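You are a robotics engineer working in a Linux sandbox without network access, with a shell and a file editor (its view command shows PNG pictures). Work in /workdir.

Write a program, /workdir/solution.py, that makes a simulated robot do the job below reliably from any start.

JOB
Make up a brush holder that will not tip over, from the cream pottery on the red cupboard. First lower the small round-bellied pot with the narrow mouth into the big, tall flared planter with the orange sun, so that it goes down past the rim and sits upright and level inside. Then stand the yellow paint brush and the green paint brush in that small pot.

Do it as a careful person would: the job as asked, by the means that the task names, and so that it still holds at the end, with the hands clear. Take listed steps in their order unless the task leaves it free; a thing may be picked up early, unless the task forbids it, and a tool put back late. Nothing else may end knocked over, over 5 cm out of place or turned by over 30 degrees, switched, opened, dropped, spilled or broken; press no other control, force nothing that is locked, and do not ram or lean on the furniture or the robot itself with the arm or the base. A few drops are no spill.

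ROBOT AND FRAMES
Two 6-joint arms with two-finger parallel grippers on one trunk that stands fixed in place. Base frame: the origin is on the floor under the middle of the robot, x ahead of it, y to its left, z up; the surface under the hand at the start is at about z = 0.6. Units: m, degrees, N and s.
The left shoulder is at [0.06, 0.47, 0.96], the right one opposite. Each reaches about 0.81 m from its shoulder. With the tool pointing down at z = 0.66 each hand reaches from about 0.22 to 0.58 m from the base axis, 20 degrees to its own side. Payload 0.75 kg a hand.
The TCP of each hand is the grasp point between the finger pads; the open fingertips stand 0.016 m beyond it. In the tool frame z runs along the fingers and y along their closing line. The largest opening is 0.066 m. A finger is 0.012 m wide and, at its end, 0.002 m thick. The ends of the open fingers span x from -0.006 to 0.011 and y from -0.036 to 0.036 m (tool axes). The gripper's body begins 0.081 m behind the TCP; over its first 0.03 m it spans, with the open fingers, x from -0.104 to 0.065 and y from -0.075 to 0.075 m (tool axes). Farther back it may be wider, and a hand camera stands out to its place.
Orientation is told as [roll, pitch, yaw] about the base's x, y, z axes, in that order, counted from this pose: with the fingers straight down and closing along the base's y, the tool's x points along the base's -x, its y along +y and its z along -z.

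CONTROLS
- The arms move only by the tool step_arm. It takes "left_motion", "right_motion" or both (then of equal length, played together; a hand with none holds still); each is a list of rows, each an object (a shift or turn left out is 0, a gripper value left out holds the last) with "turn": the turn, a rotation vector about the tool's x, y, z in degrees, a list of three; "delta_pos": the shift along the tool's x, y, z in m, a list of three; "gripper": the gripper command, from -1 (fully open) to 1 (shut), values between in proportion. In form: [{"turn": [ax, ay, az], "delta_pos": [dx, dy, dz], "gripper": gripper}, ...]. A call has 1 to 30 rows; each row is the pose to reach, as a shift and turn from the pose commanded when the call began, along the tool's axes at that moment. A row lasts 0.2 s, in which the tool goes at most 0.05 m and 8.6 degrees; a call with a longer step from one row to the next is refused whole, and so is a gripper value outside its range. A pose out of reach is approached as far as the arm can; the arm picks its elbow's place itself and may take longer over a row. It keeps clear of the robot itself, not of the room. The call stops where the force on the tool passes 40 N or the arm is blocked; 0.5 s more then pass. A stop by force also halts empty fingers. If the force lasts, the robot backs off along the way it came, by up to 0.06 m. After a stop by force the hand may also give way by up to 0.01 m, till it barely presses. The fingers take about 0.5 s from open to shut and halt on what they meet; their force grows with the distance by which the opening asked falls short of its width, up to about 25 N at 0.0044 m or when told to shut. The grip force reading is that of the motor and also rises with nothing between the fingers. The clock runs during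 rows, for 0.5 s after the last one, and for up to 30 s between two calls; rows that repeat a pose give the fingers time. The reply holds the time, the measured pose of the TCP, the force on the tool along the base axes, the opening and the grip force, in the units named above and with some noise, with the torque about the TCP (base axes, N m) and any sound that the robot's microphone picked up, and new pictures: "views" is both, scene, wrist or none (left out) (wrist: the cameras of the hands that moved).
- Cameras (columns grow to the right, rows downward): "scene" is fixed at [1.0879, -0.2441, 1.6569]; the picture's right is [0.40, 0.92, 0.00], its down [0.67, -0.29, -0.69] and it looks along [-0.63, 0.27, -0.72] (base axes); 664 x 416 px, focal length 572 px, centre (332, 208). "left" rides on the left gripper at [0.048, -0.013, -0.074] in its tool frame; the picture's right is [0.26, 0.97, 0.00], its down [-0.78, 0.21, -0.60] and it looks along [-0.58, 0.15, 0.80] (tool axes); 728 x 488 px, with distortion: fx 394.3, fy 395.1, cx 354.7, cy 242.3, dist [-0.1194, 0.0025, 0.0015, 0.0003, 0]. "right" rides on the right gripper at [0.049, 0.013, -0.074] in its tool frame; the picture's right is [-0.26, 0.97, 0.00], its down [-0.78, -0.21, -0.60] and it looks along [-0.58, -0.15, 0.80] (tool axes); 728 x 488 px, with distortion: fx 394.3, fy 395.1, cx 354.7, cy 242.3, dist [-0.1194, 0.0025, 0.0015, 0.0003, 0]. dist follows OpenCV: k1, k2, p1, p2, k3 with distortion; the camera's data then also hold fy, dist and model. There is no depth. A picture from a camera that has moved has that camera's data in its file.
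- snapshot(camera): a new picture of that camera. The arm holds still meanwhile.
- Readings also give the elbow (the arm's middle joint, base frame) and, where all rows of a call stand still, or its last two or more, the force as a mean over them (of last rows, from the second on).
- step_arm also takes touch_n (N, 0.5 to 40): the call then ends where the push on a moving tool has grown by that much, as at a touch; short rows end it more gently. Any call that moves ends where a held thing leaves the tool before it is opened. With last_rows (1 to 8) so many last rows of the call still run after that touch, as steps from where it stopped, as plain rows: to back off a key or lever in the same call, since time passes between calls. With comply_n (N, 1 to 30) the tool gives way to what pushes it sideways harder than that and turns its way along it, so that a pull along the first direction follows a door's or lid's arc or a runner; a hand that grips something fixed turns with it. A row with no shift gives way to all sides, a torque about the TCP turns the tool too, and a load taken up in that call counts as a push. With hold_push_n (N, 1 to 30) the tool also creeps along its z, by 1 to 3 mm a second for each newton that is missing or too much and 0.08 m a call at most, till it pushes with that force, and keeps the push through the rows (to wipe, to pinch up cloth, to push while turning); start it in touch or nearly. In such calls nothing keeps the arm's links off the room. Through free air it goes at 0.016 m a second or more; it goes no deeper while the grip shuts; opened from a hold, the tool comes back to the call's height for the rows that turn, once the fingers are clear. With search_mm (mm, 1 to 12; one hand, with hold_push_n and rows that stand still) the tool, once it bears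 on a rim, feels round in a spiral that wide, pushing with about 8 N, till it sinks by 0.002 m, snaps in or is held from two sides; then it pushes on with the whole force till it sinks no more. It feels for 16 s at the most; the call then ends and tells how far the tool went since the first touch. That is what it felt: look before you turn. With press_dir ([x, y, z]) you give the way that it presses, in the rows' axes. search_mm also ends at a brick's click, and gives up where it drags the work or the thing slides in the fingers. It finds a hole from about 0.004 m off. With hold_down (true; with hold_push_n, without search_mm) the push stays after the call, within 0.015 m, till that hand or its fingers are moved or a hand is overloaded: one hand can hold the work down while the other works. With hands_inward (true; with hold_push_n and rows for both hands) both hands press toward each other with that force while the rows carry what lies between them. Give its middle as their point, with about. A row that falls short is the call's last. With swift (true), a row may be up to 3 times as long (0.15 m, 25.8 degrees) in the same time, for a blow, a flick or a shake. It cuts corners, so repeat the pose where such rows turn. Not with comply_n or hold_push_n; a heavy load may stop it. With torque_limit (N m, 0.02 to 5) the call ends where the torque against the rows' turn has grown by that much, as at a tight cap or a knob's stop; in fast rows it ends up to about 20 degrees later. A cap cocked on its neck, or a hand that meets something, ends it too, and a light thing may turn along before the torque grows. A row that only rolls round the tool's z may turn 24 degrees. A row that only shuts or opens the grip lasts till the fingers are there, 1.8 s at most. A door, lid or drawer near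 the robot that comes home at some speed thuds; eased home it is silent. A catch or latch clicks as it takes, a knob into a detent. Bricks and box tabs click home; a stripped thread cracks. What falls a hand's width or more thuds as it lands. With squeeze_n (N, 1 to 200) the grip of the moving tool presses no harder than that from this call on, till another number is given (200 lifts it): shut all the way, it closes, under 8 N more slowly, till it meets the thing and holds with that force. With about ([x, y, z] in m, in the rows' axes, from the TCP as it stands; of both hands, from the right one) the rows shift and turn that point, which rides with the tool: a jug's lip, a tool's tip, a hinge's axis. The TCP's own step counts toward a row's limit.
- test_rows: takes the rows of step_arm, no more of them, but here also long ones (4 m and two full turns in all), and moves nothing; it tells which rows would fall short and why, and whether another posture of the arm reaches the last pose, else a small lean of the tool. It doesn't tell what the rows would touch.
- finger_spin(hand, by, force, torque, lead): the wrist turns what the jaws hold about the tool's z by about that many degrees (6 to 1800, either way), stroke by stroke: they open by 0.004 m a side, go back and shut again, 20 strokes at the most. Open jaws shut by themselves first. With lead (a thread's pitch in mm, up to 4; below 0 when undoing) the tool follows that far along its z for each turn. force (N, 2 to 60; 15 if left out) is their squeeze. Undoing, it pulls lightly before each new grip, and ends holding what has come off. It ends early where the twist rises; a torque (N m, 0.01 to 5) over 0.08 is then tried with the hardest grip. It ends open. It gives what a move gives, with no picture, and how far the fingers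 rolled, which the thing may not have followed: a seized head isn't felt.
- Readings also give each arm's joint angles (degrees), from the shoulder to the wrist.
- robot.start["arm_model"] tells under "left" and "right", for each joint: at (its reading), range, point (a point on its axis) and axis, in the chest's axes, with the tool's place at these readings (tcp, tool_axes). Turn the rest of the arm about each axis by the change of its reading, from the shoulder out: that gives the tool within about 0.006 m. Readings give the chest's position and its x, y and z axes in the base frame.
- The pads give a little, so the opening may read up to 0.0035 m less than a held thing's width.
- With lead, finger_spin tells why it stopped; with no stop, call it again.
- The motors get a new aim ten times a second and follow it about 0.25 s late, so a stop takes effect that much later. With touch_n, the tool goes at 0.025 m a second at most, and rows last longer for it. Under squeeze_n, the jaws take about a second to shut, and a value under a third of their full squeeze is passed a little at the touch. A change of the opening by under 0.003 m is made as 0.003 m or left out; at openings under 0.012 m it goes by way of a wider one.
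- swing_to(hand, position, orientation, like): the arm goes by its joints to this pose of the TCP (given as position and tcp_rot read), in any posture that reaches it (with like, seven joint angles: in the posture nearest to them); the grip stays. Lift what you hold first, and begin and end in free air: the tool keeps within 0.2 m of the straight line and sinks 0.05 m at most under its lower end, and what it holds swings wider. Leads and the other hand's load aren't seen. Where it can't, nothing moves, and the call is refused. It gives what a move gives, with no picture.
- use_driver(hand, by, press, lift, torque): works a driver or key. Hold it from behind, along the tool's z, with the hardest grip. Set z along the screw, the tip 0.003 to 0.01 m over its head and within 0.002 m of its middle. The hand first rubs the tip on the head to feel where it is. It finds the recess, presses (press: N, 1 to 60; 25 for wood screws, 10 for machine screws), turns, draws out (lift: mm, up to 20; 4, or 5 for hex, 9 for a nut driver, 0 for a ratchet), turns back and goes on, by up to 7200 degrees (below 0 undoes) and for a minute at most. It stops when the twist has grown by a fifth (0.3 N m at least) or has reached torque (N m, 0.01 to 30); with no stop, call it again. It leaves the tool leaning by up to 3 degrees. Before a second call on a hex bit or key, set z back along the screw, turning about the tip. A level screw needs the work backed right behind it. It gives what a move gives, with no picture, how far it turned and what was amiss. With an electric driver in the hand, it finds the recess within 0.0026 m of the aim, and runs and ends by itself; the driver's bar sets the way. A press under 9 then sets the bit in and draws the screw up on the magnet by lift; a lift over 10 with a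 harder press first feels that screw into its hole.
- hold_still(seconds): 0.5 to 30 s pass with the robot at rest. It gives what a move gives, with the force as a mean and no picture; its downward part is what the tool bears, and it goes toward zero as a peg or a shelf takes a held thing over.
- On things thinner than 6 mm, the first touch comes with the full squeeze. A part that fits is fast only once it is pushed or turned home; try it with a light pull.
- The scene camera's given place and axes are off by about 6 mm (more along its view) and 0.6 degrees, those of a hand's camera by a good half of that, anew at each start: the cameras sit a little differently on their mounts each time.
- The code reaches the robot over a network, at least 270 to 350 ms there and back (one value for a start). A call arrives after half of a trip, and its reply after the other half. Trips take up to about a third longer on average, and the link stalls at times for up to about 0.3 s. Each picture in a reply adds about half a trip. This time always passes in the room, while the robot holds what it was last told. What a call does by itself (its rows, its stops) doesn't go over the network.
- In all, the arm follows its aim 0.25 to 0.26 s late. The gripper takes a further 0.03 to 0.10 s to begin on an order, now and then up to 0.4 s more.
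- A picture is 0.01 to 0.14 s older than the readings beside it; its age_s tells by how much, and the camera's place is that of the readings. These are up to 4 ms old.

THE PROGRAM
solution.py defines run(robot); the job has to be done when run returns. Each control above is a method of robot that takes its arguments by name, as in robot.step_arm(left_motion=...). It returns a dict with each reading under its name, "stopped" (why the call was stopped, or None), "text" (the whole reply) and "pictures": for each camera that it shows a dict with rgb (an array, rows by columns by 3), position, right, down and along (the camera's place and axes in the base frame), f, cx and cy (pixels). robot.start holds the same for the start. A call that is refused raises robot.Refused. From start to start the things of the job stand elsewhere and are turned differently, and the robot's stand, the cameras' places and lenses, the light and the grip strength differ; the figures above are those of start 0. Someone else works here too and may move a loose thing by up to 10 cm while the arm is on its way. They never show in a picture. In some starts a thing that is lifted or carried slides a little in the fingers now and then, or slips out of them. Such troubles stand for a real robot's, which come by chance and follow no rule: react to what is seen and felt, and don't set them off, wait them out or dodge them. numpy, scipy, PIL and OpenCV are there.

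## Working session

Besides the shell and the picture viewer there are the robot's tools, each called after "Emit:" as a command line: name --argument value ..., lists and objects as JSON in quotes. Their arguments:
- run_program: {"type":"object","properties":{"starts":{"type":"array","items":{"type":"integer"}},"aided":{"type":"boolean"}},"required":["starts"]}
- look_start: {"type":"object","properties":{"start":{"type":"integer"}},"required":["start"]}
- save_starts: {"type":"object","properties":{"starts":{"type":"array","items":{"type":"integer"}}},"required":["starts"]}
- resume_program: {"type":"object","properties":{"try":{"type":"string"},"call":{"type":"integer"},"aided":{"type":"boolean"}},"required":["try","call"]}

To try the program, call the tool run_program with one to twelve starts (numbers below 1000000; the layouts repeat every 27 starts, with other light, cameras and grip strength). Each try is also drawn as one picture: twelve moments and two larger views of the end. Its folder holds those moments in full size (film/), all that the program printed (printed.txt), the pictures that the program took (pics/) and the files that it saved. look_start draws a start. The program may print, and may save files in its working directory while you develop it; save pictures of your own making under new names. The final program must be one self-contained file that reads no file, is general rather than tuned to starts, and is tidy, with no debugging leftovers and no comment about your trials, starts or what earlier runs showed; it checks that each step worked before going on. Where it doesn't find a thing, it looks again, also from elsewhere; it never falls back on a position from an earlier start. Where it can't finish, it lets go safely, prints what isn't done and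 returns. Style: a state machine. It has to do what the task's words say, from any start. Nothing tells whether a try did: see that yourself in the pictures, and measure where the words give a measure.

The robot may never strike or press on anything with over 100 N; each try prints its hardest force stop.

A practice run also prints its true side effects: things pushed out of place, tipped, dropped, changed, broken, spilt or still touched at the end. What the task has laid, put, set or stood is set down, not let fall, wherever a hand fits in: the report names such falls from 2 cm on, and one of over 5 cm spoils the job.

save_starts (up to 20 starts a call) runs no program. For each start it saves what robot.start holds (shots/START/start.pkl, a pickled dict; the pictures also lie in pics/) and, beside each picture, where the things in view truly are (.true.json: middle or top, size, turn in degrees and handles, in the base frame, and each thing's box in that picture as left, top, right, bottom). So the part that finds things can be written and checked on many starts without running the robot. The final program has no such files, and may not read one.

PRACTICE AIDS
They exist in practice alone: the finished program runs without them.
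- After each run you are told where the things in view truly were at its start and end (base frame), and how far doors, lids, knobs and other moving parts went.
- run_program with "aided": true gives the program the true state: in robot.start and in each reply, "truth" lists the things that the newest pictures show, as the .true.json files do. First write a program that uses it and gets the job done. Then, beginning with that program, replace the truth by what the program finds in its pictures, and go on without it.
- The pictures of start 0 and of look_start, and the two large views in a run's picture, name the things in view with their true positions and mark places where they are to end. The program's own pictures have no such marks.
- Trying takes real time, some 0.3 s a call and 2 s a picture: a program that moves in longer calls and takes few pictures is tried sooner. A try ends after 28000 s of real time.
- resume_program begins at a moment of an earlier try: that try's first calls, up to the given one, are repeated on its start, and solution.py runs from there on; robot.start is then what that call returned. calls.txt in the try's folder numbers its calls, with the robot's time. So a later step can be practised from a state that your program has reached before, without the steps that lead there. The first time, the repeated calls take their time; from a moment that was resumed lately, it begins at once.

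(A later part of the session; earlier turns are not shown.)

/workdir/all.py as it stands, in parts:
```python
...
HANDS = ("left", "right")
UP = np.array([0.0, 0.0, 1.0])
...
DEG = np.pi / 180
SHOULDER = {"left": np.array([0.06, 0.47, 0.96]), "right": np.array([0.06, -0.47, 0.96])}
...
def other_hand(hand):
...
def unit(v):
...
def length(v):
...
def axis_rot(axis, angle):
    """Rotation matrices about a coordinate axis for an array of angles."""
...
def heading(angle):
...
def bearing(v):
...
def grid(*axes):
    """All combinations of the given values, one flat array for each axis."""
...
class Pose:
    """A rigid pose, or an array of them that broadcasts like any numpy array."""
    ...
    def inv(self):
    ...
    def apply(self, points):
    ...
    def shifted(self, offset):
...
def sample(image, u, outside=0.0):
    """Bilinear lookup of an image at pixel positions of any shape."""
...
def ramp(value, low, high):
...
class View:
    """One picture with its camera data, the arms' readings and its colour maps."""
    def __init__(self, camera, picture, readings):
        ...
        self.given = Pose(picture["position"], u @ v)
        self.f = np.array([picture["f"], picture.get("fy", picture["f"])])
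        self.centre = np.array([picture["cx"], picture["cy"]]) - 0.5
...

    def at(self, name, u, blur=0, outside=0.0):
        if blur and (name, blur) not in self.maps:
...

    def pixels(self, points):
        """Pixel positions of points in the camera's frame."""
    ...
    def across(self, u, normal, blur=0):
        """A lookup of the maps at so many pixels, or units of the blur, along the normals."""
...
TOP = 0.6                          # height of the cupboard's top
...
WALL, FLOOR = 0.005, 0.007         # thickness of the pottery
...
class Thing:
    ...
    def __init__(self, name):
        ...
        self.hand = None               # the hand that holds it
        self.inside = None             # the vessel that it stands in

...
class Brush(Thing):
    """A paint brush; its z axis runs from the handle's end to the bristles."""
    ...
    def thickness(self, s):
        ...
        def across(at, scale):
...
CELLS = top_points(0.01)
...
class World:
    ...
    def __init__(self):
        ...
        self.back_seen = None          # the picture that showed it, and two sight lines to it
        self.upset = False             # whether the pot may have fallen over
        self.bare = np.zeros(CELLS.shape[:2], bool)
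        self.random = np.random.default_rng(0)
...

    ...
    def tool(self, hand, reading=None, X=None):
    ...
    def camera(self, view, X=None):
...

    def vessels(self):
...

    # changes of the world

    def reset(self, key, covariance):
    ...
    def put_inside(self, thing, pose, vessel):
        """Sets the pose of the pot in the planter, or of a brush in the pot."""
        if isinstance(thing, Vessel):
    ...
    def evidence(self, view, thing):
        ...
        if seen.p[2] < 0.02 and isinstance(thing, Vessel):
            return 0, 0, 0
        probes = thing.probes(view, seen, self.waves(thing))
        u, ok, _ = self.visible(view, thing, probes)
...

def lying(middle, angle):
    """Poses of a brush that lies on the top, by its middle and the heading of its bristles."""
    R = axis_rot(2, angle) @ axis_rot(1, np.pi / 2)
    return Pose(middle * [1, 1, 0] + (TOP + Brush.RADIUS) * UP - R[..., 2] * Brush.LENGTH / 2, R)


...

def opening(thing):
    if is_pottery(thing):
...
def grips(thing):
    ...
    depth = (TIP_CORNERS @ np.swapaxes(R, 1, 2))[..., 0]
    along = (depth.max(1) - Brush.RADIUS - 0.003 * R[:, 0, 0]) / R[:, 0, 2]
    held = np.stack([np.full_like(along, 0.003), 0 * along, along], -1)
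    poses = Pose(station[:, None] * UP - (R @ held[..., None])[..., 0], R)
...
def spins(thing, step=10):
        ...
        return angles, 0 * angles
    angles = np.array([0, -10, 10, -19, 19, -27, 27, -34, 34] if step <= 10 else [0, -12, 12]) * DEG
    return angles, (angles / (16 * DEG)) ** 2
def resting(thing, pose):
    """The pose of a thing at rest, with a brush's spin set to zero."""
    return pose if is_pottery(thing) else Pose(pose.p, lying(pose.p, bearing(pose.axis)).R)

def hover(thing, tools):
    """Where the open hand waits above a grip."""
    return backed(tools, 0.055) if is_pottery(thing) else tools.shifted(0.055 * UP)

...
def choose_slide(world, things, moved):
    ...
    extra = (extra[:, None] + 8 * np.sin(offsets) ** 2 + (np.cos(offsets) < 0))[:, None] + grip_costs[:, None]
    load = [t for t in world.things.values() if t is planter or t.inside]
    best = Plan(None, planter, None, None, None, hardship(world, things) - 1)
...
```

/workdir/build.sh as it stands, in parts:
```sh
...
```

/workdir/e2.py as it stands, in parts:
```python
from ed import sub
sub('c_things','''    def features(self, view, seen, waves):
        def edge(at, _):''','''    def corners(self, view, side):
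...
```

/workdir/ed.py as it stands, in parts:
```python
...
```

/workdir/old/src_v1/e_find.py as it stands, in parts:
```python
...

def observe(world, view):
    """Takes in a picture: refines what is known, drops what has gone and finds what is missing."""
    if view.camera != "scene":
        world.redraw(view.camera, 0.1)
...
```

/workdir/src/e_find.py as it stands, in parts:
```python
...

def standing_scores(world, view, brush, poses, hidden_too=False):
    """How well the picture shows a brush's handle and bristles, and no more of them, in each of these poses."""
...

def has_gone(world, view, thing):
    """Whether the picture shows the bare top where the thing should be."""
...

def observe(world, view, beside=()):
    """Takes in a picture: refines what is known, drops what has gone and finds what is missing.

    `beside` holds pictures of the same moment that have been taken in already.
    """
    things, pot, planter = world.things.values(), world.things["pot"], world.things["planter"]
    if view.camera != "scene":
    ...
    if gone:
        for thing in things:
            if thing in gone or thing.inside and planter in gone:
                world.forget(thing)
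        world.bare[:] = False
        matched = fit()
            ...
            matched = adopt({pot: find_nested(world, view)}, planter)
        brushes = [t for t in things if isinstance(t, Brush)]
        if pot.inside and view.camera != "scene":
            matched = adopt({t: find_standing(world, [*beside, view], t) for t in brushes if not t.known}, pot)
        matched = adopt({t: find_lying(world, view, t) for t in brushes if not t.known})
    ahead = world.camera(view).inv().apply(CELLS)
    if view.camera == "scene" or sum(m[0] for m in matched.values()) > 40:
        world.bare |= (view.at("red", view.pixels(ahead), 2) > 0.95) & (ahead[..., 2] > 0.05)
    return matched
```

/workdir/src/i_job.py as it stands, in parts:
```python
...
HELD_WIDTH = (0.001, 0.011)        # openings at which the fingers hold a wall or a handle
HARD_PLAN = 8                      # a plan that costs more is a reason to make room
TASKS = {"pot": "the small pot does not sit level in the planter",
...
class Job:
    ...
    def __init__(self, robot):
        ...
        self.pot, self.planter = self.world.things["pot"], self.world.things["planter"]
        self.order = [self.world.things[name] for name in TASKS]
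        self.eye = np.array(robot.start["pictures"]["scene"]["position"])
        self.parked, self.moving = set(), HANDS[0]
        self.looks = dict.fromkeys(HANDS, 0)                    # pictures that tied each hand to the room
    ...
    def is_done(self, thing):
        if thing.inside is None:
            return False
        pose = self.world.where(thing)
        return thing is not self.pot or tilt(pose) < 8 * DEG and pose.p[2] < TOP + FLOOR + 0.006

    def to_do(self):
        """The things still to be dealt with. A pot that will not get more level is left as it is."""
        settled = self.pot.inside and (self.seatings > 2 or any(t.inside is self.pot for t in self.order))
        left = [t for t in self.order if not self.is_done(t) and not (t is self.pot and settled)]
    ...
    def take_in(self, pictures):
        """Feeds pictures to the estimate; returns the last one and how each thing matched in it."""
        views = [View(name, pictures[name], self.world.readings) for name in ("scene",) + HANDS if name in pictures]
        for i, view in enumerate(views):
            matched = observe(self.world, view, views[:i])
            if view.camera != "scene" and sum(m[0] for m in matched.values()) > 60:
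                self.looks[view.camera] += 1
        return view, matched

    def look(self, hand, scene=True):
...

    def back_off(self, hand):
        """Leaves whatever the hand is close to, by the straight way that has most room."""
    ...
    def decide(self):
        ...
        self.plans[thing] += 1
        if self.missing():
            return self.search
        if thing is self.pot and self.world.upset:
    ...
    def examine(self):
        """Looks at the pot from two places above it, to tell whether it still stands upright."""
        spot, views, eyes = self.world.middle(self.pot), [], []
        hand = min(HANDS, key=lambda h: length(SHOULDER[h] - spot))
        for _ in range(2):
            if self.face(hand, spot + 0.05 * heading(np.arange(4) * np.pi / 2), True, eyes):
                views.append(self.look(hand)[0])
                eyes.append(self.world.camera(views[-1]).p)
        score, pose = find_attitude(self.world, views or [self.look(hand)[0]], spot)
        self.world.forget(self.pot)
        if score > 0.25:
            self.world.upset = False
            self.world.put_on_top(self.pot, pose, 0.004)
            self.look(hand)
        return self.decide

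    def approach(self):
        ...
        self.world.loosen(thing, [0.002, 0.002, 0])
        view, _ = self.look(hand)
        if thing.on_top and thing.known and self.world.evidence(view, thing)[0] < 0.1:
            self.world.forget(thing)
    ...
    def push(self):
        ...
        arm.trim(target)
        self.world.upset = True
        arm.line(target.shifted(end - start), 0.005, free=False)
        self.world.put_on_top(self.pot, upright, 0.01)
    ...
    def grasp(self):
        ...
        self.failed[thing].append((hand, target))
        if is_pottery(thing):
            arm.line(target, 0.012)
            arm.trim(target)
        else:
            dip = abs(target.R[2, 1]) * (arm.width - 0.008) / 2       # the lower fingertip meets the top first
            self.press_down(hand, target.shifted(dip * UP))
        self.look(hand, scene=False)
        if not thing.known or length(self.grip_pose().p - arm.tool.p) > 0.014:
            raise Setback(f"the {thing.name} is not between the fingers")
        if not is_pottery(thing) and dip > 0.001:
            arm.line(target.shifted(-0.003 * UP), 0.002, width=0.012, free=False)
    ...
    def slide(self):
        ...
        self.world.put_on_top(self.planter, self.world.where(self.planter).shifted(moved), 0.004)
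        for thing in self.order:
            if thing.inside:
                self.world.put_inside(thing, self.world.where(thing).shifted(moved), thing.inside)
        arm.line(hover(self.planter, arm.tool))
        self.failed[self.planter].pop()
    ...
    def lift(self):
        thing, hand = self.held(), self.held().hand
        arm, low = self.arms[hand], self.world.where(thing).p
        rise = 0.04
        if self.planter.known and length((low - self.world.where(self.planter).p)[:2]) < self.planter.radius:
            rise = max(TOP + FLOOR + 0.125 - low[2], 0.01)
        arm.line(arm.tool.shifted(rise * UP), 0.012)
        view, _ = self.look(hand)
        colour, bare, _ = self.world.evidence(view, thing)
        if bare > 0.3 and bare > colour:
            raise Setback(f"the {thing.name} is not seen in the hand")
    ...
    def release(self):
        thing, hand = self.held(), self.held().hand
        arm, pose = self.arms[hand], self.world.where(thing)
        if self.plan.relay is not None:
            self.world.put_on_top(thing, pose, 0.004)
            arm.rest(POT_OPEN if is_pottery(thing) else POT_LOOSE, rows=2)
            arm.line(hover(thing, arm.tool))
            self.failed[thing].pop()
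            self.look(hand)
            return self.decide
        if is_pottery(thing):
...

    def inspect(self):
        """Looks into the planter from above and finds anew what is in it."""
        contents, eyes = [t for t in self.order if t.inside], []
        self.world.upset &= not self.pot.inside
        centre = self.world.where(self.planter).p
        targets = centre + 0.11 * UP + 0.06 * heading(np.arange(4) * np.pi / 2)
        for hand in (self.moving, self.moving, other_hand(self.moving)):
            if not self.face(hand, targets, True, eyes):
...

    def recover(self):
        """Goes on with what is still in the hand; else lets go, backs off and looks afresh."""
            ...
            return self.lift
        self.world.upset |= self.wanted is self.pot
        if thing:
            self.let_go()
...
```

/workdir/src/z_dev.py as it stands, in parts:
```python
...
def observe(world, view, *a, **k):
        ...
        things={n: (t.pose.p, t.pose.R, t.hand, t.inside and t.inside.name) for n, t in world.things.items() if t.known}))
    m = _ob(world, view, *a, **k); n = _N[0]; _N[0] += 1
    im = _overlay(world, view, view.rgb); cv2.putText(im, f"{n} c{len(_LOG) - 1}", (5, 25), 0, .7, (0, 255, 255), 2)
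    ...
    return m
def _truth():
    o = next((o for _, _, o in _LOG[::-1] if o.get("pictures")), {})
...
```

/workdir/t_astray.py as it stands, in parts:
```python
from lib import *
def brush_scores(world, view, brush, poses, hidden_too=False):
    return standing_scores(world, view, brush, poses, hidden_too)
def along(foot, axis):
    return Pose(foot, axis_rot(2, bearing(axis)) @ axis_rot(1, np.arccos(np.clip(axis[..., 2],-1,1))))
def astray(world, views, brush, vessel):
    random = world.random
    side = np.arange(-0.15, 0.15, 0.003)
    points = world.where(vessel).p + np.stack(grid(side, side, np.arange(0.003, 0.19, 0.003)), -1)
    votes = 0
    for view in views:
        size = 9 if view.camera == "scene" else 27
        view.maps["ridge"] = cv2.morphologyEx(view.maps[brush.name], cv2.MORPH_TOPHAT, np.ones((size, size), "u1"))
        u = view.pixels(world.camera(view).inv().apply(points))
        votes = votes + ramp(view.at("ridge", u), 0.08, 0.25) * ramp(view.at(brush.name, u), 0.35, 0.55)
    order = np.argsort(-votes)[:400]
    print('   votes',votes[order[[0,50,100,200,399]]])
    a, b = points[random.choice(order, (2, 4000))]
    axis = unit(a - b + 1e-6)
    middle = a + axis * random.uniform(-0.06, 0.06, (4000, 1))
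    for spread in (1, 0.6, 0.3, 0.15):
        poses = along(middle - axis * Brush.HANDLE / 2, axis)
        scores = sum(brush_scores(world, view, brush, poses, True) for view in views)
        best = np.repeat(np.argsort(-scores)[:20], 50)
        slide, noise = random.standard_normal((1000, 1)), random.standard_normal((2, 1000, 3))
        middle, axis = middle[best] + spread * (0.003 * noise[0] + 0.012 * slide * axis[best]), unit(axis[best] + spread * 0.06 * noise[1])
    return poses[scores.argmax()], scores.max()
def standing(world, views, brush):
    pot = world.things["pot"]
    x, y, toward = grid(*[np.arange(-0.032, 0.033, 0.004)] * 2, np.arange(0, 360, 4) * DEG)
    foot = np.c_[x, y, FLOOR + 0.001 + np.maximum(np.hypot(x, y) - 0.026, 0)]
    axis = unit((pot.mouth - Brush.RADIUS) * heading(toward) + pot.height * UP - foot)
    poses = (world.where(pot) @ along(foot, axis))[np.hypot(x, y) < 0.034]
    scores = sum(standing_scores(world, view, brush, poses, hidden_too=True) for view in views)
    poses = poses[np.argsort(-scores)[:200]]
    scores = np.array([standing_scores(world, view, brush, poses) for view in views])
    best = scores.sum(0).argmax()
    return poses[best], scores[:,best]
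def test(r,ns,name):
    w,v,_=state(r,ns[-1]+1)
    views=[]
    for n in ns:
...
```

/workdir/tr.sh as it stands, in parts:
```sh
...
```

```bash
cd /workdir && cat > e4.py <<'EOF'
from ed import sub
# ---- world
sub('d_world','''        self.upset = False             # whether the pot may have fallen over
''','''        self.upset = False             # whether something may have fallen since it was last looked at
''')
sub('d_world','''def lying(middle, angle):
    """Poses of a brush that lies on the top, by its middle and the heading of its bristles."""
    R = axis_rot(2, angle) @ axis_rot(1, np.pi / 2)
    return Pose(middle * [1, 1, 0] + (TOP + Brush.RADIUS) * UP - R[..., 2] * Brush.LENGTH / 2, R)
''','''def pointing(foot, axis):
    """Poses of a brush by its handle's end and its axis; x points down as far as it can."""
    return Pose(foot, axis_rot(2, bearing(axis)) @ axis_rot(1, np.arccos(np.clip(axis[..., 2], -1, 1))))


def lying(middle, angle):
    """Poses of a brush that lies on the top, by its middle and the heading of its bristles."""
    axis = heading(angle)
    return pointing(middle * [1, 1, 0] + (TOP + Brush.RADIUS) * UP - axis * Brush.LENGTH / 2, axis)
''')
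sub('d_world','''"""Sets the pose of the pot in the planter, or of a brush in the pot."""''','''"""Sets the pose of the pot in the planter, or of a brush that stands in or leans on a vessel."""''')
# ---- find
s=open('src/e_find.py').read()
a=s.index('def standing_scores');b=s.index('def has_gone')
s=s[:a]+'''def brush_scores(world, view, brush, poses, hidden_too=False):
    """How well the picture shows a brush's handle and bristles, and no more of them, in each of these poses."""
    s = np.r_[np.linspace(6, 124, 20), -20, -12, -5, 135, 142, 149, 160, 166, 172, 186, 193] / 1000
    handle_weights, bristle_weights = np.repeat([1, -1, -2, 0], [20, 3, 3, 5]), np.repeat([0, 1.5, -2], [26, 3, 2])
    points = poses.apply(s[:, None] * UP)
    ahead = view.fitted.inv().apply(points)
    u = view.pixels(ahead)
    at = view.across(u, unit(u[:, 19:20] - u[:, :1])[..., ::-1] * [1, -1])
    core, aside = at(brush.name, 0), 2 + 1.7 * brush.thickness(s) * view.f[0] / np.maximum(ahead[..., 2], 0.03)
    handle = ramp(core - np.maximum(at(brush.name, aside), at(brush.name, -aside)), 0.015, 0.08) * ramp(core, 0.35, 0.5)
    bristles = ramp(np.minimum(at("shade", aside), at("shade", -aside)) - at("shade", 0), 0.5, 1.5)
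    if not hidden_too:
        handle[:, :20] *= ~world.hidden(points[:, :20].reshape(-1, 3), view.fitted.p, view, margin=0).reshape(-1, 20)
    spread_out = np.minimum(length(u[:, 19] - u[:, 0]) / (5 * aside[:, :20].mean(1)), 1)
    return spread_out * (handle @ handle_weights + bristles @ bristle_weights) / 22


def standing_poses(world):
    """Poses of a brush with its foot in the pot and leaning on its rim."""
    pot = world.things["pot"]
    x, y, toward = grid(*[np.arange(-0.032, 0.033, 0.004)] * 2, np.arange(0, 360, 4) * DEG)
    foot = np.c_[x, y, FLOOR + 0.001 + np.maximum(np.hypot(x, y) - 0.026, 0)]
    axis = unit((pot.mouth - Brush.RADIUS) * heading(toward) + pot.height * UP - foot)
    return (world.where(pot) @ pointing(foot, axis))[np.hypot(x, y) < 0.034]


def stray_poses(world, views, brush, vessel):
    """Likely poses of a brush anywhere about a vessel, from the places in which the pictures agree on its colour."""
    random, side, votes = world.random, np.arange(-0.15, 0.15, 0.003), 0
    points = world.where(vessel).p + np.stack(grid(side, side, np.arange(0.003, 0.19, 0.003)), -1)
    for view in views:
        size = 9 if view.camera == "scene" else 27
        ridge = cv2.morphologyEx(view.maps[brush.name], cv2.MORPH_TOPHAT, np.ones((size, size), "u1"))
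        u = view.pixels(view.fitted.inv().apply(points))
        votes += ramp(sample(ridge, u), 0.08, 0.25) * ramp(view.at(brush.name, u), 0.35, 0.55)
    a, b = points[random.choice(np.argsort(-votes)[:400], (2, 4000))]
    axis = unit(a - b + 1e-6)
    middle = a + axis * random.uniform(-0.06, 0.06, (len(a), 1))
    for spread in (1, 0.6, 0.3, 0.15):
        poses = pointing(middle - axis * Brush.HANDLE / 2, axis)
        best = np.repeat(np.argsort(-sum(brush_scores(world, view, brush, poses, True) for view in views))[:20], 50)
        shift, slide, turn = spread * random.standard_normal((3, len(best), 3))
        middle, axis = middle[best] + 0.003 * shift + 0.012 * slide[:, :1] * axis[best], unit(axis[best] + 0.06 * turn)
    return poses


def stands_in_pot(world, pose):
    pot = world.things["pot"]
    local = world.where(pot).inv() @ pose
    crossing = local.p + local.axis * (pot.height - local.p[2]) / max(local.axis[2], 0.1)
    return local.axis[2] > 0.6 and local.p[2] < 0.03 and max(length(local.p[:2]), length(crossing[:2])) < pot.radii[-1]


def locate_brush(world, views, brush, vessel):
    """Finds a brush in the pot or astray at a vessel; tells whether pictures from two places agree on it."""
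    def fit(poses):
        poses = poses[np.argsort(-sum(brush_scores(world, view, brush, poses, True) for view in views))[:200]]
        scores = np.array([brush_scores(world, view, brush, poses) for view in views])
        best = scores.sum(0).argmax()
        return poses[best], np.sort(scores[:, best])[::-1]

    pot, pose, scores = world.things["pot"], None, np.zeros(2)
    if pot.inside is vessel:
        pose, scores = fit(standing_poses(world))
    if sum(view.camera != "scene" for view in views) > 1:
        stray, better = fit(stray_poses(world, views, brush, vessel))
        if better[1] > 0.4 and better.sum() > 1.25 * scores.sum():
            pose, scores = stray, better
    if scores[0] < 0.55 and scores.sum() < 0.9:
        return False
    if max(pose.p[2], (pose.p + Brush.LENGTH * pose.axis)[2]) < TOP + 0.016:
        world.put_on_top(brush, pose, 0.004)
    else:
        world.put_inside(brush, pose, pot if pot.inside is vessel and stands_in_pot(world, pose) else vessel)
    world.update(views[-1], [brush])
    return scores[1] > 0.3


'''+s[b:]
open('src/e_find.py','w').write(s)
sub('e_find','''def observe(world, view, beside=()):
    """Takes in a picture: refines what is known, drops what has gone and finds what is missing.

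    `beside` holds pictures of the same moment that have been taken in already.
    """
''','''def observe(world, view):
    """Takes in a picture: refines what is known, drops what has gone and finds what is missing."""
''')
sub('e_find','''        brushes = [t for t in things if isinstance(t, Brush)]
        if pot.inside and view.camera != "scene":
            matched = adopt({t: find_standing(world, [*beside, view], t) for t in brushes if not t.known}, pot)
        matched = adopt({t: find_lying(world, view, t) for t in brushes if not t.known})
    ahead = world.camera(view).inv().apply(CELLS)
    if view.camera == "scene" or sum(m[0] for m in matched.values()) > 40:
        world.bare |= (view.at("red", view.pixels(ahead), 2) > 0.95) & (ahead[..., 2] > 0.05)
    return matched
''','''        matched = adopt({t: find_lying(world, view, t) for t in things if isinstance(t, Brush) and not t.known})
    view.fitted, view.matched = world.camera(view), matched
    ahead = view.fitted.inv().apply(CELLS)
    if view.camera == "scene" or view.matches() > 40:
        world.bare |= (view.at("red", view.pixels(ahead), 2) > 0.95) & (ahead[..., 2] > 0.05)
''')
sub('b_view','''        self.f = np.array''','''        self.fitted = self.given       # the camera's pose as estimated with this picture
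        self.matched = {}              # for each thing, how many of its points matched and how many were in view
        self.f = np.array''')
sub('b_view','''    def at(self, name''','''    def matches(self):
        return sum(fits for fits, _ in self.matched.values())

    def at(self, name''')
sub('c_things','''# the vessel that it stands in''','''# the vessel that it stands in or leans on''')
# ---- plan
sub('g_plan','''    along = (depth.max(1) - Brush.RADIUS - 0.003 * R[:, 0, 0]) / R[:, 0, 2]
''','''    overlap = 2 * Brush.RADIUS if thing.inside else Brush.RADIUS
    along = (depth.max(1) - overlap - 0.003 * R[:, 0, 0]) / R[:, 0, 2]
''')
sub('g_plan','''    angles = np.array([0, -10, 10,''','''    if thing.inside and step <= 10:
        angles = np.arange(-105, 106, 15) * DEG
        return angles, (angles / (70 * DEG)) ** 2
    angles = np.array([0, -10, 10,''')
sub('g_plan','''Pose(pose.p, lying(pose.p, bearing(pose.axis)).R)''','''pointing(pose.p, pose.axis)''')
sub('g_plan','''    return backed(tools, 0.055) if is_pottery(thing) else tools.shifted(0.055 * UP)''','''    return tools.shifted(0.055 * UP) if lies_flat(thing) else backed(tools, 0.055)''')
sub('g_plan','''def opening(thing):''','''def lies_flat(thing):
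    return not is_pottery(thing) and thing.inside is None


def opening(thing):''')
sub('g_plan','''    load = [t for t in world.things.values() if t is planter or t.inside]''','''    load = [planter] + world.contents(planter)''')
sub('d_world','''    # changes of the world
''','''    def contents(self, vessel):
        return [t for t in self.things.values() if t.inside and vessel in (t.inside, t.inside.inside)]

    # changes of the world
''')
sub('e_find','''        for thing in things:
            if thing in gone or thing.inside and planter in gone:
                world.forget(thing)
''','''        for thing in gone + [t for vessel in gone for t in world.contents(vessel)]:
            world.forget(thing)
''')
# ---- job
sub('i_job','''        if thing.inside is None:
            return False
        pose = self.world.where(thing)
        return thing is not self.pot or tilt(pose) < 8 * DEG and pose.p[2] < TOP + FLOOR + 0.006
''','''        if thing.inside is not goal_vessel(self.world, thing):
            return False
        pose = self.world.where(thing)
        return thing is not self.pot or tilt(pose) < LEVEL and pose.p[2] < TOP + FLOOR + 0.006
''')
sub('i_job','''HARD_PLAN = 8 ''','''LEVEL = 10 * DEG                   # a pot that stands on its base is seen to lean less than this
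HARD_PLAN = 8 ''')
sub('i_job','''any(t.inside is self.pot for t in self.order))''','''len(self.world.contents(self.planter)) > 1)''')
sub('i_job','''        """Feeds pictures to the estimate; returns the last one and how each thing matched in it."""
        views = [View(name, pictures[name], self.world.readings) for name in ("scene",) + HANDS if name in pictures]
        for i, view in enumerate(views):
            matched = observe(self.world, view, views[:i])
            if view.camera != "scene" and sum(m[0] for m in matched.values()) > 60:
                self.looks[view.camera] += 1
        return view, matched
''','''        """Feeds pictures to the estimate and returns their views, that of the scene first."""
        views = [View(name, pictures[name], self.world.readings) for name in ("scene",) + HANDS if name in pictures]
        for view in views:
            observe(self.world, view)
            if view.camera != "scene" and view.matches() > 60:
                self.looks[view.camera] += 1
        return views
''')
sub('i_job','''    def back_off(self, hand):''','''    def look_round(self, centre, size):
        """Yields the views so far as the cameras look down on a place from up to three sides."""
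        targets, scene, views = centre + size * heading(np.arange(4) * np.pi / 2), [], []
        first = min(HANDS, key=lambda hand: length(SHOULDER[hand] - centre) - 0.2 * (hand == self.moving))
        for hand in [first, first, other_hand(first), other_hand(first), first]:
            if len(views) < 3 and self.face(hand, targets, True, [view.fitted.p for view in views]):
                *scene, view = self.look(hand)
                views.append(view)
                yield scene + views

    def look_into(self, vessel):
        """Finds anew what is in a vessel, and looks whether a missing brush has come to rest at it."""
        doubtful = [t for t in self.brushes if not t.known or t in self.world.contents(vessel)]
        for views in self.look_round(self.world.where(vessel).p + 0.12 * UP, 0.07):
            fits, count = views[-1].matched.get("pot", (0, 0))
            if self.pot.inside is vessel and fits < 0.55 * count:
                self.world.forget(self.pot)
                observe(self.world, views[-1])
            if not vessel.known:
                return
            unsure = [t for t in doubtful if not (t.known and t.on_top or locate_brush(self.world, views, t, vessel))]
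            if len(views) > 2:
                doubtful = unsure
                if not doubtful and (vessel is not self.planter or self.is_done(self.pot)):
                    return
        for brush in doubtful:
            self.world.forget(brush)

    def back_off(self, hand):''')
sub('i_job','''        self.order = [self.world.things[name] for name in TASKS]
''','''        self.order = [self.world.things[name] for name in TASKS]
        self.brushes = self.order[1:]
''')
sub('i_job','''        if self.missing():
            print(f"What is needed''','''        for vessel in self.world.vessels():
            if self.missing() and self.wanted in self.brushes and vessel.known and vessel.on_top:
                self.look_into(vessel)
        if self.missing():
            print(f"What is needed''')
sub('i_job','''        spot, views, eyes = self.world.middle(self.pot), [], []
        hand = min(HANDS, key=lambda h: length(SHOULDER[h] - spot))
        for _ in range(2):
            if self.face(hand, spot + 0.05 * heading(np.arange(4) * np.pi / 2), True, eyes):
                views.append(self.look(hand)[0])
                eyes.append(self.world.camera(views[-1]).p)
        score, pose = find_attitude(self.world, views or [self.look(hand)[0]], spot)
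        self.world.forget(self.pot)
        if score > 0.25:
            self.world.upset = False
            self.world.put_on_top(self.pot, pose, 0.004)
            self.look(hand)
        return self.decide
''','''        spot, views = self.world.middle(self.pot), []
        for views in self.look_round(spot, 0.05):
            if len(views) > 2:
                break
        score, pose = find_attitude(self.world, views[1:] or self.look(self.moving), spot)
        self.world.forget(self.pot)
        if score > 0.25:
            self.world.upset = False
            self.world.put_on_top(self.pot, pose, 0.004)
            self.look(self.moving)
        return self.decide
''')
sub('i_job','''        view, _ = self.look(hand)
        if thing.on_top''','''        view = self.look(hand)[-1]
        if thing.on_top''')
sub('i_job','''        if is_pottery(thing):
            arm.line(target, 0.012)
            arm.trim(target)
        else:
            dip = abs(target.R[2, 1]) * (arm.width - 0.008) / 2       # the lower fingertip meets the top first
            self.press_down(hand, target.shifted(dip * UP))
''','''        dip = lies_flat(thing) * abs(target.R[2, 1]) * (arm.width - 0.008) / 2    # the lower fingertip lands first
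        if lies_flat(thing):
            self.press_down(hand, target.shifted(dip * UP))
        else:
            arm.line(target, 0.012)
            arm.trim(target)
''')
sub('i_job','''        if not is_pottery(thing) and dip > 0.001:''','''        if dip > 0.001:''')
sub('i_job','''        for thing in self.order:
            if thing.inside:
                self.world.put_inside(thing, self.world.where(thing).shifted(moved), thing.inside)
''','''        for thing in self.world.contents(self.planter):
            self.world.put_inside(thing, self.world.where(thing).shifted(moved), thing.inside)
''')
sub('i_job','''        arm, low = self.arms[hand], self.world.where(thing).p
        rise = 0.04
        if self.planter.known and length((low - self.world.where(self.planter).p)[:2]) < self.planter.radius:
            rise = max(TOP + FLOOR + 0.125 - low[2], 0.01)
        arm.line(arm.tool.shifted(rise * UP), 0.012)
        view, _ = self.look(hand)
        colour, bare, _ = self.world.evidence(view, thing)
''','''        arm, pose = self.arms[hand], self.world.where(thing)
        low, rise = min(pose.p, pose.p + thing.height * pose.axis, key=lambda end: end[2]), 0.04
        for vessel in self.world.vessels():
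            if vessel.on_top and length((low - self.world.where(vessel).p)[:2]) < vessel.radius:
                rise = max(TOP + vessel.height + 0.022 - low[2], 0.01)
        arm.line(arm.tool.shifted(rise * UP), 0.012)
        colour, bare, _ = self.world.evidence(self.look(hand)[-1], thing)
''')
s=open('src/i_job.py').read()
a=s.index('    def inspect(self):');b=s.index('    def recover(self):')
s=s[:a]+'''    def inspect(self):
        self.world.upset &= not self.pot.inside
        if self.planter.known:
            self.look_into(self.planter)
        return self.decide

'''+s[b:]
open('src/i_job.py','w').write(s)
sub('i_job','''        self.world.upset |= self.wanted is self.pot
''','''        self.world.upset = True
''')
sub('z_dev','''    m = _ob(world, view, *a, **k); n''','''    _ob(world, view, *a, **k); m = view.matched; n''')
sub('z_dev','''def _truth():''','''_lb = locate_brush
def locate_brush(world, views, brush, vessel):
    r = _lb(world, views, brush, vessel)
    _t("   locate", _pose(world, brush), brush.inside and brush.inside.name, r, np.array([100 * brush_scores(world, v, brush, world.where(brush)[None])[0] for v in views]).astype(int) if brush.known else "")
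    return r
def _truth():''')
EOF
python3 e4.py && ./build.sh dev '{"yellow":1,"green":1,"range":(.8,1.)}'
```

```text
2391 solution.py
```

```bash
cd /workdir && cat > e4.py <<'EOF'
from ed import sub
s=open('src/i_job.py').read()
a=s.index('        doubtful = [t for t in self.brushes');b=s.index('    def back_off(self')
s=s[:a]+'''        world, witnesses = self.world, {}
        brushes = [t for t in self.brushes if not t.known or t in world.contents(vessel)]
        for views in self.look_round(world.where(vessel).p + 0.12 * UP, 0.07):
            fits, count = views[-1].matched.get("pot", (0, 0))
            if self.pot.inside is vessel and fits < 0.55 * count:
                world.forget(self.pot)
                observe(world, views[-1])
            if not vessel.known:
                return
            witnesses = {t: locate_brush(world, views, t, vessel) for t in brushes if t.inside or not t.known}
            settled = vessel is not self.planter or self.is_done(self.pot)
            if len(views) > 2 and settled and all(count > 1 for count in witnesses.values()):
                break
        for brush, count in witnesses.items():
            if not count:
                world.forget(brush)

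'''+s[b:]
open('src/i_job.py','w').write(s)
sub('e_find','''tells whether pictures from two places agree on it."""''','''returns how many of the pictures show it."""''')
sub('e_find','''        return False
    if max(pose''','''        return 0
    if max(pose''')
sub('e_find','''    return scores[1] > 0.3
''','''    return max((scores > 0.3).sum(), 1)
''')
EOF
python3 e4.py && ./build.sh dev '{"yellow":1,"green":1,"range":(.8,1.)}'
```

```text
2392 solution.py
```

Emit:
run_program --starts '[27,32,33,34]' --aided true

```text
start 27: the program ran to its end; ended at 429 s after 170 calls; force stops 0; side effects: none; picture: runs/014_start27/film.png
truly, at the start (base frame, m): sun pinch pot middle [0.449, 0.086, 0.641], turned -53.0 degrees; sun planter top [0.351, 0.182, 0.607], turned -136.0 degrees; paint brush middle [0.277, -0.013, 0.604], turned -36.0 degrees; paint brush middle [0.54, 0.215, 0.604], turned -57.0 degrees; envelope pack middle [0.499, 0.389, 1.024], turned -45.0 degrees; striped mug middle [0.403, 0.53, 1.051], turned -45.0 degrees; voucher stand middle [0.554, 0.451, 1.105], turned -45.0 degrees; saucer middle [0.654, 0.287, 1.03], turned -53.0 degrees; cream bud vase middle [0.654, 0.287, 1.078], turned -53.0 degrees; sun bowl middle [0.555, -0.019, 0.636], turned -65.0 degrees; doodled cup middle [0.623, -0.169, 0.635], turned -53.0 degrees; candle holder middle [0.735, 0.205, 1.039], turned -45.0 degrees; sun planter middle [0.351, 0.182, 0.657], turned -136.0 degrees; candle middle [0.735, 0.205, 1.135], turned -45.0 degrees
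truly, at the end (base frame, m): sun pinch pot middle [0.354, 0.181, 0.648], turned 45.0 degrees; sun planter top [0.351, 0.182, 0.607], turned -136.0 degrees; paint brush middle [0.382, 0.17, 0.69], turned -13.0 degrees; sun cup top [0.354, 0.181, 0.614], turned 45.0 degrees; paint brush middle [0.325, 0.176, 0.69], turned -157.0 degrees; striped mug middle [0.403, 0.53, 1.051], turned -45.0 degrees; envelope pack middle [0.499, 0.389, 1.024], turned -45.0 degrees; voucher stand middle [0.554, 0.451, 1.105], turned -45.0 degrees; cream bud vase middle [0.654, 0.287, 1.078], turned -53.0 degrees; saucer middle [0.654, 0.287, 1.03], turned -53.0 degrees
truly, parts that move: red cupboard right door turns from 0 (shut) to 110 (open) degrees: 0 at the start, 0 to 0 on the way, 0 at the end
Setback: the left arm stopped in row 14 (left hand): the held thing left the tool; the commanded pose is now the measured one
Setback: injected drop of yellow
Setback: injected drop of green
Setback: the right arm stopped in row 13 (right hand): the held thing left the tool; the commanded pose is now the measured one
Done: the pot sits in the planter and both brushes stand in it

start 32: the program ran to its end; ended at 374 s after 159 calls; force stops 0; side effects: none; picture: runs/014_start32/film.png
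truly, at the start (base frame, m): sun pinch pot middle [0.351, -0.194, 0.641], turned -168.0 degrees; sun planter top [0.465, 0.008, 0.607], turned -170.0 degrees; paint brush middle [0.265, -0.209, 0.604], turned -98.0 degrees; paint brush middle [0.503, -0.306, 0.604], turned 99.0 degrees; sun bowl middle [0.379, -0.356, 0.636], turned -110.0 degrees; sun planter middle [0.465, 0.008, 0.657], turned -170.0 degrees; key bunch middle [0.295, 0.086, 0.61], turned -70.0 degrees; rota sheet middle [0.283, 0.087, 0.601], its own corners [[0.249, 0.215, 0.601], [0.152, 0.088, 0.6], [0.318, -0.04, 0.605], [0.415, 0.087, 0.6]], 100% lying open; doodled cup middle [0.32, -0.51, 0.635], turned -98.0 degrees; candle holder middle [0.665, -0.325, 1.039], turned -90.0 degrees; envelope pack middle [0.628, -0.028, 1.024], turned -90.0 degrees; saucer middle [0.665, -0.21, 1.03], turned -98.0 degrees; cream bud vase middle [0.665, -0.21, 1.078], turned -98.0 degrees; striped mug middle [0.66, 0.14, 1.051], turned -90.0 degrees
truly, at the end (base frame, m): sun pinch pot middle [0.465, 0.009, 0.648], turned 122.0 degrees; sun planter top [0.468, 0.005, 0.607], turned -167.0 degrees; paint brush middle [0.492, 0.019, 0.691], turned 24.0 degrees; sun cup top [0.465, 0.009, 0.614], turned 122.0 degrees; paint brush middle [0.435, 0.004, 0.691], turned -152.0 degrees; candle middle [0.665, -0.325, 1.135], turned -90.0 degrees; candle holder middle [0.665, -0.325, 1.039], turned -90.0 degrees; card pack middle [0.662, -0.444, 1.059], turned -90.0 degrees; card holder middle [0.661, -0.444, 1.072], turned -90.0 degrees; terracotta cup middle [0.625, -0.558, 1.054], turned -98.0 degrees; cream bud vase middle [0.665, -0.21, 1.078], turned -98.0 degrees; saucer middle [0.665, -0.21, 1.03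], turned -98.0 degrees
Setback: the yellow is not between the fingers
Setback: injected drop of yellow
Setback: injected drop of green
Done: the pot sits in the planter and both brushes stand in it

start 33: the program ran to its end; ended at 289 s after 125 calls; force stops 0; side effects: none; picture: runs/014_start33/film.png
truly, at the start (base frame, m): sun pinch pot middle [0.484, 0.05, 0.641], turned -53.0 degrees; sun planter top [0.409, 0.307, 0.607], turned 151.0 degrees; paint brush middle [0.382, -0.058, 0.604], turned -36.0 degrees; paint brush middle [0.547, 0.141, 0.604], turned -46.0 degrees; envelope pack middle [0.535, 0.354, 1.024], turned -45.0 degrees; striped mug middle [0.439, 0.495, 1.051], turned -45.0 degrees; voucher stand middle [0.59, 0.416, 1.105], turned -45.0 degrees; saucer middle [0.689, 0.251, 1.03], turned -53.0 degrees; cream bud vase middle [0.689, 0.251, 1.078], turned -53.0 degrees; sun planter middle [0.409, 0.307, 0.657], turned 151.0 degrees; sun bowl middle [0.591, -0.054, 0.636], turned -65.0 degrees; key bunch middle [0.218, 0.198, 0.61], turned -25.0 degrees; rota sheet middle [0.209, 0.191, 0.601], its own corners [[0.095, 0.257, 0.601], [0.116, 0.099, 0.6], [0.324, 0.126, 0.605], [0.303, 0.284, 0.6]], 100% lying open; doodled cup middle [0.658, -0.205, 0.635], turned -53.0 degrees
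truly, at the end (base frame, m): sun pinch pot middle [0.41, 0.303, 0.648], turned 179.0 degrees; paint brush middle [0.385, 0.318, 0.689], turned 150.0 degrees; sun cup top [0.41, 0.303, 0.614], turned 179.0 degrees; paint brush middle [0.438, 0.288, 0.692], turned -11.0 degrees; striped mug middle [0.439, 0.495, 1.051], turned -45.0 degrees; glazed vase middle [0.325, 0.608, 1.086], turned 88.0 degrees; envelope pack middle [0.535, 0.354, 1.024], turned -45.0 degrees; voucher stand middle [0.59, 0.416, 1.105], turned -45.0 degrees; cream bud vase middle [0.689, 0.251, 1.078], turned -53.0 degrees; saucer middle [0.689, 0.251, 1.03], turned -53.0 degrees
truly, parts that move: red cupboard right door turns from 0 (shut) to 110 (open) degrees: 0 at the start, 0 to 0 on the way, 0 at the end
Setback: injected drop of yellow
Setback: injected drop of green
Done: the pot sits in the planter and both brushes stand in it

start 34: the program ran to its end; ended at 314 s after 112 calls; force stops 0; side effects: none; picture: runs/014_start34/film.png
truly, at the start (base frame, m): sun pinch pot middle [0.378, -0.057, 0.641], turned -98.0 degrees; sun planter top [0.505, 0.166, 0.607], turned -55.0 degrees; paint brush middle [0.261, -0.123, 0.604], turned -94.0 degrees; sun cup top [0.378, -0.057, 0.607], turned -98.0 degrees; paint brush middle [0.513, -0.164, 0.604], turned -109.0 degrees; envelope pack middle [0.628, 0.122, 1.024], turned -90.0 degrees; card pack middle [0.662, -0.294, 1.059], turned -90.0 degrees; card holder middle [0.661, -0.294, 1.072], turned -90.0 degrees; candle holder middle [0.665, -0.175, 1.039], turned -90.0 degrees; saucer middle [0.665, -0.06, 1.03], turned -98.0 degrees; candle middle [0.665, -0.175, 1.135], turned -90.0 degrees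; cream bud vase middle [0.665, -0.06, 1.078], turned -98.0 degrees; voucher stand middle [0.711, 0.127, 1.105], turned -90.0 degrees; sun planter middle [0.505, 0.166, 0.657], turned -55.0 degrees; striped mug middle [0.66, 0.29, 1.051], turned -90.0 degrees; sun bowl middle [0.379, -0.206, 0.636], turned -110.0 degrees
truly, at the end (base frame, m): sun pinch pot middle [0.508, 0.164, 0.648], turned -97.0 degrees; sun planter top [0.505, 0.166, 0.607], turned -55.0 degrees; paint brush middle [0.181, -0.159, 0.604], turned -84.0 degrees; sun cup top [0.508, 0.164, 0.614], turned -97.0 degrees; paint brush middle [0.5, 0.191, 0.689], turned 101.0 degrees; terracotta cup middle [0.625, -0.408, 1.054], turned -98.0 degrees; doodled cup middle [0.32, -0.36, 0.635], turned -98.0 degrees; card pack middle [0.662, -0.294, 1.059], turned -90.0 degrees; card holder middle [0.661, -0.294, 1.072], turned -90.0 degrees; sun bowl middle [0.379, -0.206, 0.636], turned -110.0 degrees; candle holder middle [0.665, -0.175, 1.039], turned -90.0 degrees
Setback: the yellow is not between the fingers
Setback: the fingers missed the yellow
No way is seen to get the yellow to its place
Setback: injected drop of green
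No way is seen to get the yellow to its place
No way is seen to get the yellow to its place
No way is seen to get the yellow to its place
Not done: the yellow brush does not stand in the pot
```

```bash
cd /workdir && for s in 27 32 33 34; do ./tr.sh 014_start$s | sed -E 's/; the commanded pose is now the measured one//g'| cut -c1-1800; done; grep -n -E "locate|INJECTED" runs/014_start{27,32,33,34}/trace.txt | cut -c10-140
```

```text
1sur 10dec 15dec [l pot g0 r0 c2.9] 17app 22gra 26lif 31car 33:SETBACK the left arm stopped in row 14 (left hand): the held thing left the tool 34rec 38dec 39exa 51dec [l pot g-8 r0 c3.9 [459.4 117.7 600. ] 53app 58pus 62dec 63exa 75dec [l pot g0 r20 c2.9] 77app 82gra 86lif 91car 96low 106rel 109ins 118dec 124dec [r yel s141 p25 r0 c0.8] 126app 131gra 136lif 141car 144:SETBACK injected drop of yellow 145rec 149dec 150ins 160dec [l yel s140 p15 r10 c0.8] 162app 169gra 175lif 180car 186low 195rel 197ins 209dec [l gre s80 p-15f r0 c4.2 [305.   77.9 604. ] 211app 216gra 222lif 227car 228car 231:SETBACK injected drop of green 232rec 237dec 238ins 249dec [r gre s141 p25 r10 c1.7] 251app 258gra 264lif 269car 271:SETBACK the right arm stopped in row 13 (right hand): the held thing left the tool 272rec 276dec 277ins 289dec [r gre s141 p25 r-10 c2.1] 291app 297gra 303lif 308car 314low 323rel 325ins 339dec 340fin 
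1sur 10dec 15dec [r pot g21 r60 c3.6] 17app 22gra 26lif 31car 37low 46rel 49ins 58dec [r yel s140 p15 r-10 c2.4] 60app 66gra 71:SETBACK the yellow is not between the fingers 72rec 77dec 78ins 87dec [r yel s30 p-15 r-27 c9.3 [ 475. -615.  604.] 89app 94gra 101lif 106car 109:SETBACK injected drop of yellow 110rec 115dec 116ins 125dec [r yel s80 p5 r0 c3.0 [ 370.  -202.9  604. ] 127app 132gra 137lif 142car 148low 153rel 158dec [r yel s140 p15 r0 c0.1] 160app 165gra 171lif 176car 181low 190rel 192ins 203dec [r gre s140 p15 r0 c0.5] 205app 210gra 215lif 220car 223:SETBACK injected drop of green 224rec 228dec 229ins 240dec 246dec [l gre s80 p5 r0 c3.3 [450. 390. 604.] 248app 253gra 258lif 263car 268low 273rel 278dec [l gre s140 p15 r0 c0.5] 280app 285gra 290lif 295car 301low 310rel 312ins 325dec 326fin 
1sur 10dec 15dec [l pot g-14 r10 c3.3] 17app 22dec [l pot g-14 r0 c3.4] 24app 29gra 33lif 38car 44low 54rel 57ins 66dec 72dec [r yel s122 p5 r10 c4.3 [452.9 -70.  604. ] 74app 79gra 85lif 90car 93:SETBACK injected drop of yellow 94rec 99dec 100ins 110dec [l yel s140 p15 r19 c3.1] 112app 119gra 126lif 131car 137low 146rel 148ins 159dec [l gre s55 p-15f r0 c4.8 [427.9 145.  604. ] 161app 167gra 172lif 177car 180:SETBACK injected drop of green 181rec 186dec 187ins 198dec [l gre s140 p5 r0 c1.9] 200app 205gra 210lif 215car 221low 230rel 232ins 245dec 246fin 
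1sur 10dec 15dec [l pot g21 r230 c3.8] 17app 22gra 26lif 31car 37low 46rel 49ins 58dec 64dec [r yel s105 p-5 r-10 c3.4 [ 300. -115.  604.] 66app 72gra 77:SETBACK the yellow is not between the fingers 78rec 83dec 84ins 94dec [r yel s80 p-15f r-34 c10.7 [280.  -27.9 604. ] 96app 102gra 108:SETBACK the fingers missed the yellow 109rec 114dec 115ins 125dec 126dec [r gre s105 p5 r0 c3.5 [ 300. -140.  604.] 128app 134gra 139lif 144car 147:SETBACK injected drop of green 148rec 153dec 154ins 164dec [l gre s140 p15 r0 c0.2] 166app 171gra 176lif 181car 187low 197rel 199ins 210dec 216dec 217dec 222dec 223dec 228dec 229dec 230fin 
start27/trace.txt:142:  INJECTED yellow 62 of 67 [318.7 174.  821.4] t21
start27/trace.txt:202:   locate yel@[377,172,689]t32y-15 pot 1 [ 21 107]
start27/trace.txt:208:   locate yel@[382,171,700]t23y-15 pot 2 [20 97 86]
start27/trace.txt:229:  INJECTED green 25 of 28 [349.7  -2.3 637. ] t90
start27/trace.txt:243:   locate yel@[373,173,685]t43y-14 pot 2 [28 90]
start27/trace.txt:248:   locate yel@[379,172,693]t28y-11 pot 2 [ 20 106 100]
start27/trace.txt:283:   locate yel@[379,171,694]t27y-14 pot 1 [ 20 106]
start27/trace.txt:288:   locate yel@[378,171,694]t26y-15 pot 2 [ 20 105 102]
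start27/trace.txt:331:   locate yel@[381,170,699]t20y-15 pot 1 [23 76]
start27/trace.txt:332:   locate gre@[321,177,686]t36y-156 pot 2 [ 59 111]
start27/trace.txt:337:   locate yel@[379,171,694]t26y-16 pot 2 [ 22  68 108]
start27/trace.txt:338:   locate gre@[321,177,686]t36y-156 pot 3 [ 59 111 111]
start32/trace.txt:107:  INJECTED yellow 38 of 46 [ 483.2 -469.6  638.2] t86
start32/trace.txt:197:   locate yel@[484,14,689]t35y24 pot 2 [79 79]
start32/trace.txt:202:   locate yel@[486,15,692]t31y24 pot 3 [ 75  85 102]
start32/trace.txt:221:  INJECTED green 30 of 34 [440.3   4.  832.4] t12
start32/trace.txt:234:   locate yel@[485,14,690]t34y24 pot 2 [75 75]
start32/trace.txt:239:   locate yel@[486,15,690]t34y25 pot 3 [77 77 79]
start32/trace.txt:317:   locate yel@[486,14,689]t35y24 pot 2 [82 72]
start32/trace.txt:318:   locate gre@[426,-3,701]t17y-159 pot 2 [61 77]
start32/trace.txt:323:   locate yel@[487,14,689]t34y25 pot 3 [80 76 80]
start32/trace.txt:324:   locate gre@[431,-1,691]t33y-153 pot 3 [ 88 111 111]
start33/trace.txt:91:  INJECTED yellow 29 of 36 [389.9 -23.8 632.6] t91
start33/trace.txt:153:   locate yel@[389,314,686]t40y149 pot 2 [ 70 105]
start33/trace.txt:158:   locate yel@[387,315,688]t32y152 pot 3 [ 68 104 111]
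start33/trace.txt:178:  INJECTED green 19 of 23 [352.2 101.2 636.9] t90
start33/trace.txt:192:   locate yel@[389,315,686]t37y150 pot 2 [ 70 109]
start33/trace.txt:197:   locate yel@[389,314,686]t37y150 pot 3 [ 70 109 110]
start33/trace.txt:237:   locate yel@[387,317,688]t31y152 pot 2 [ 66 111]
start33/trace.txt:238:   locate gre@[441,286,691]t30y-11 pot 2 [24 69]
start33/trace.txt:243:   locate yel@[388,317,688]t30y152 pot 3 [ 63 110 110]
start33/trace.txt:244:   locate gre@[445,286,696]t21y-13 pot 2 [19 97 88]
start34/trace.txt:145:  INJECTED green 43 of 46 [299.2 -49.6 633.4] t90
start34/trace.txt:204:   locate gre@[501,184,689]t31y102 pot 2 [ 38 109]
start34/trace.txt:209:   locate gre@[501,184,689]t31y102 pot 3 [ 38 108 109]
```

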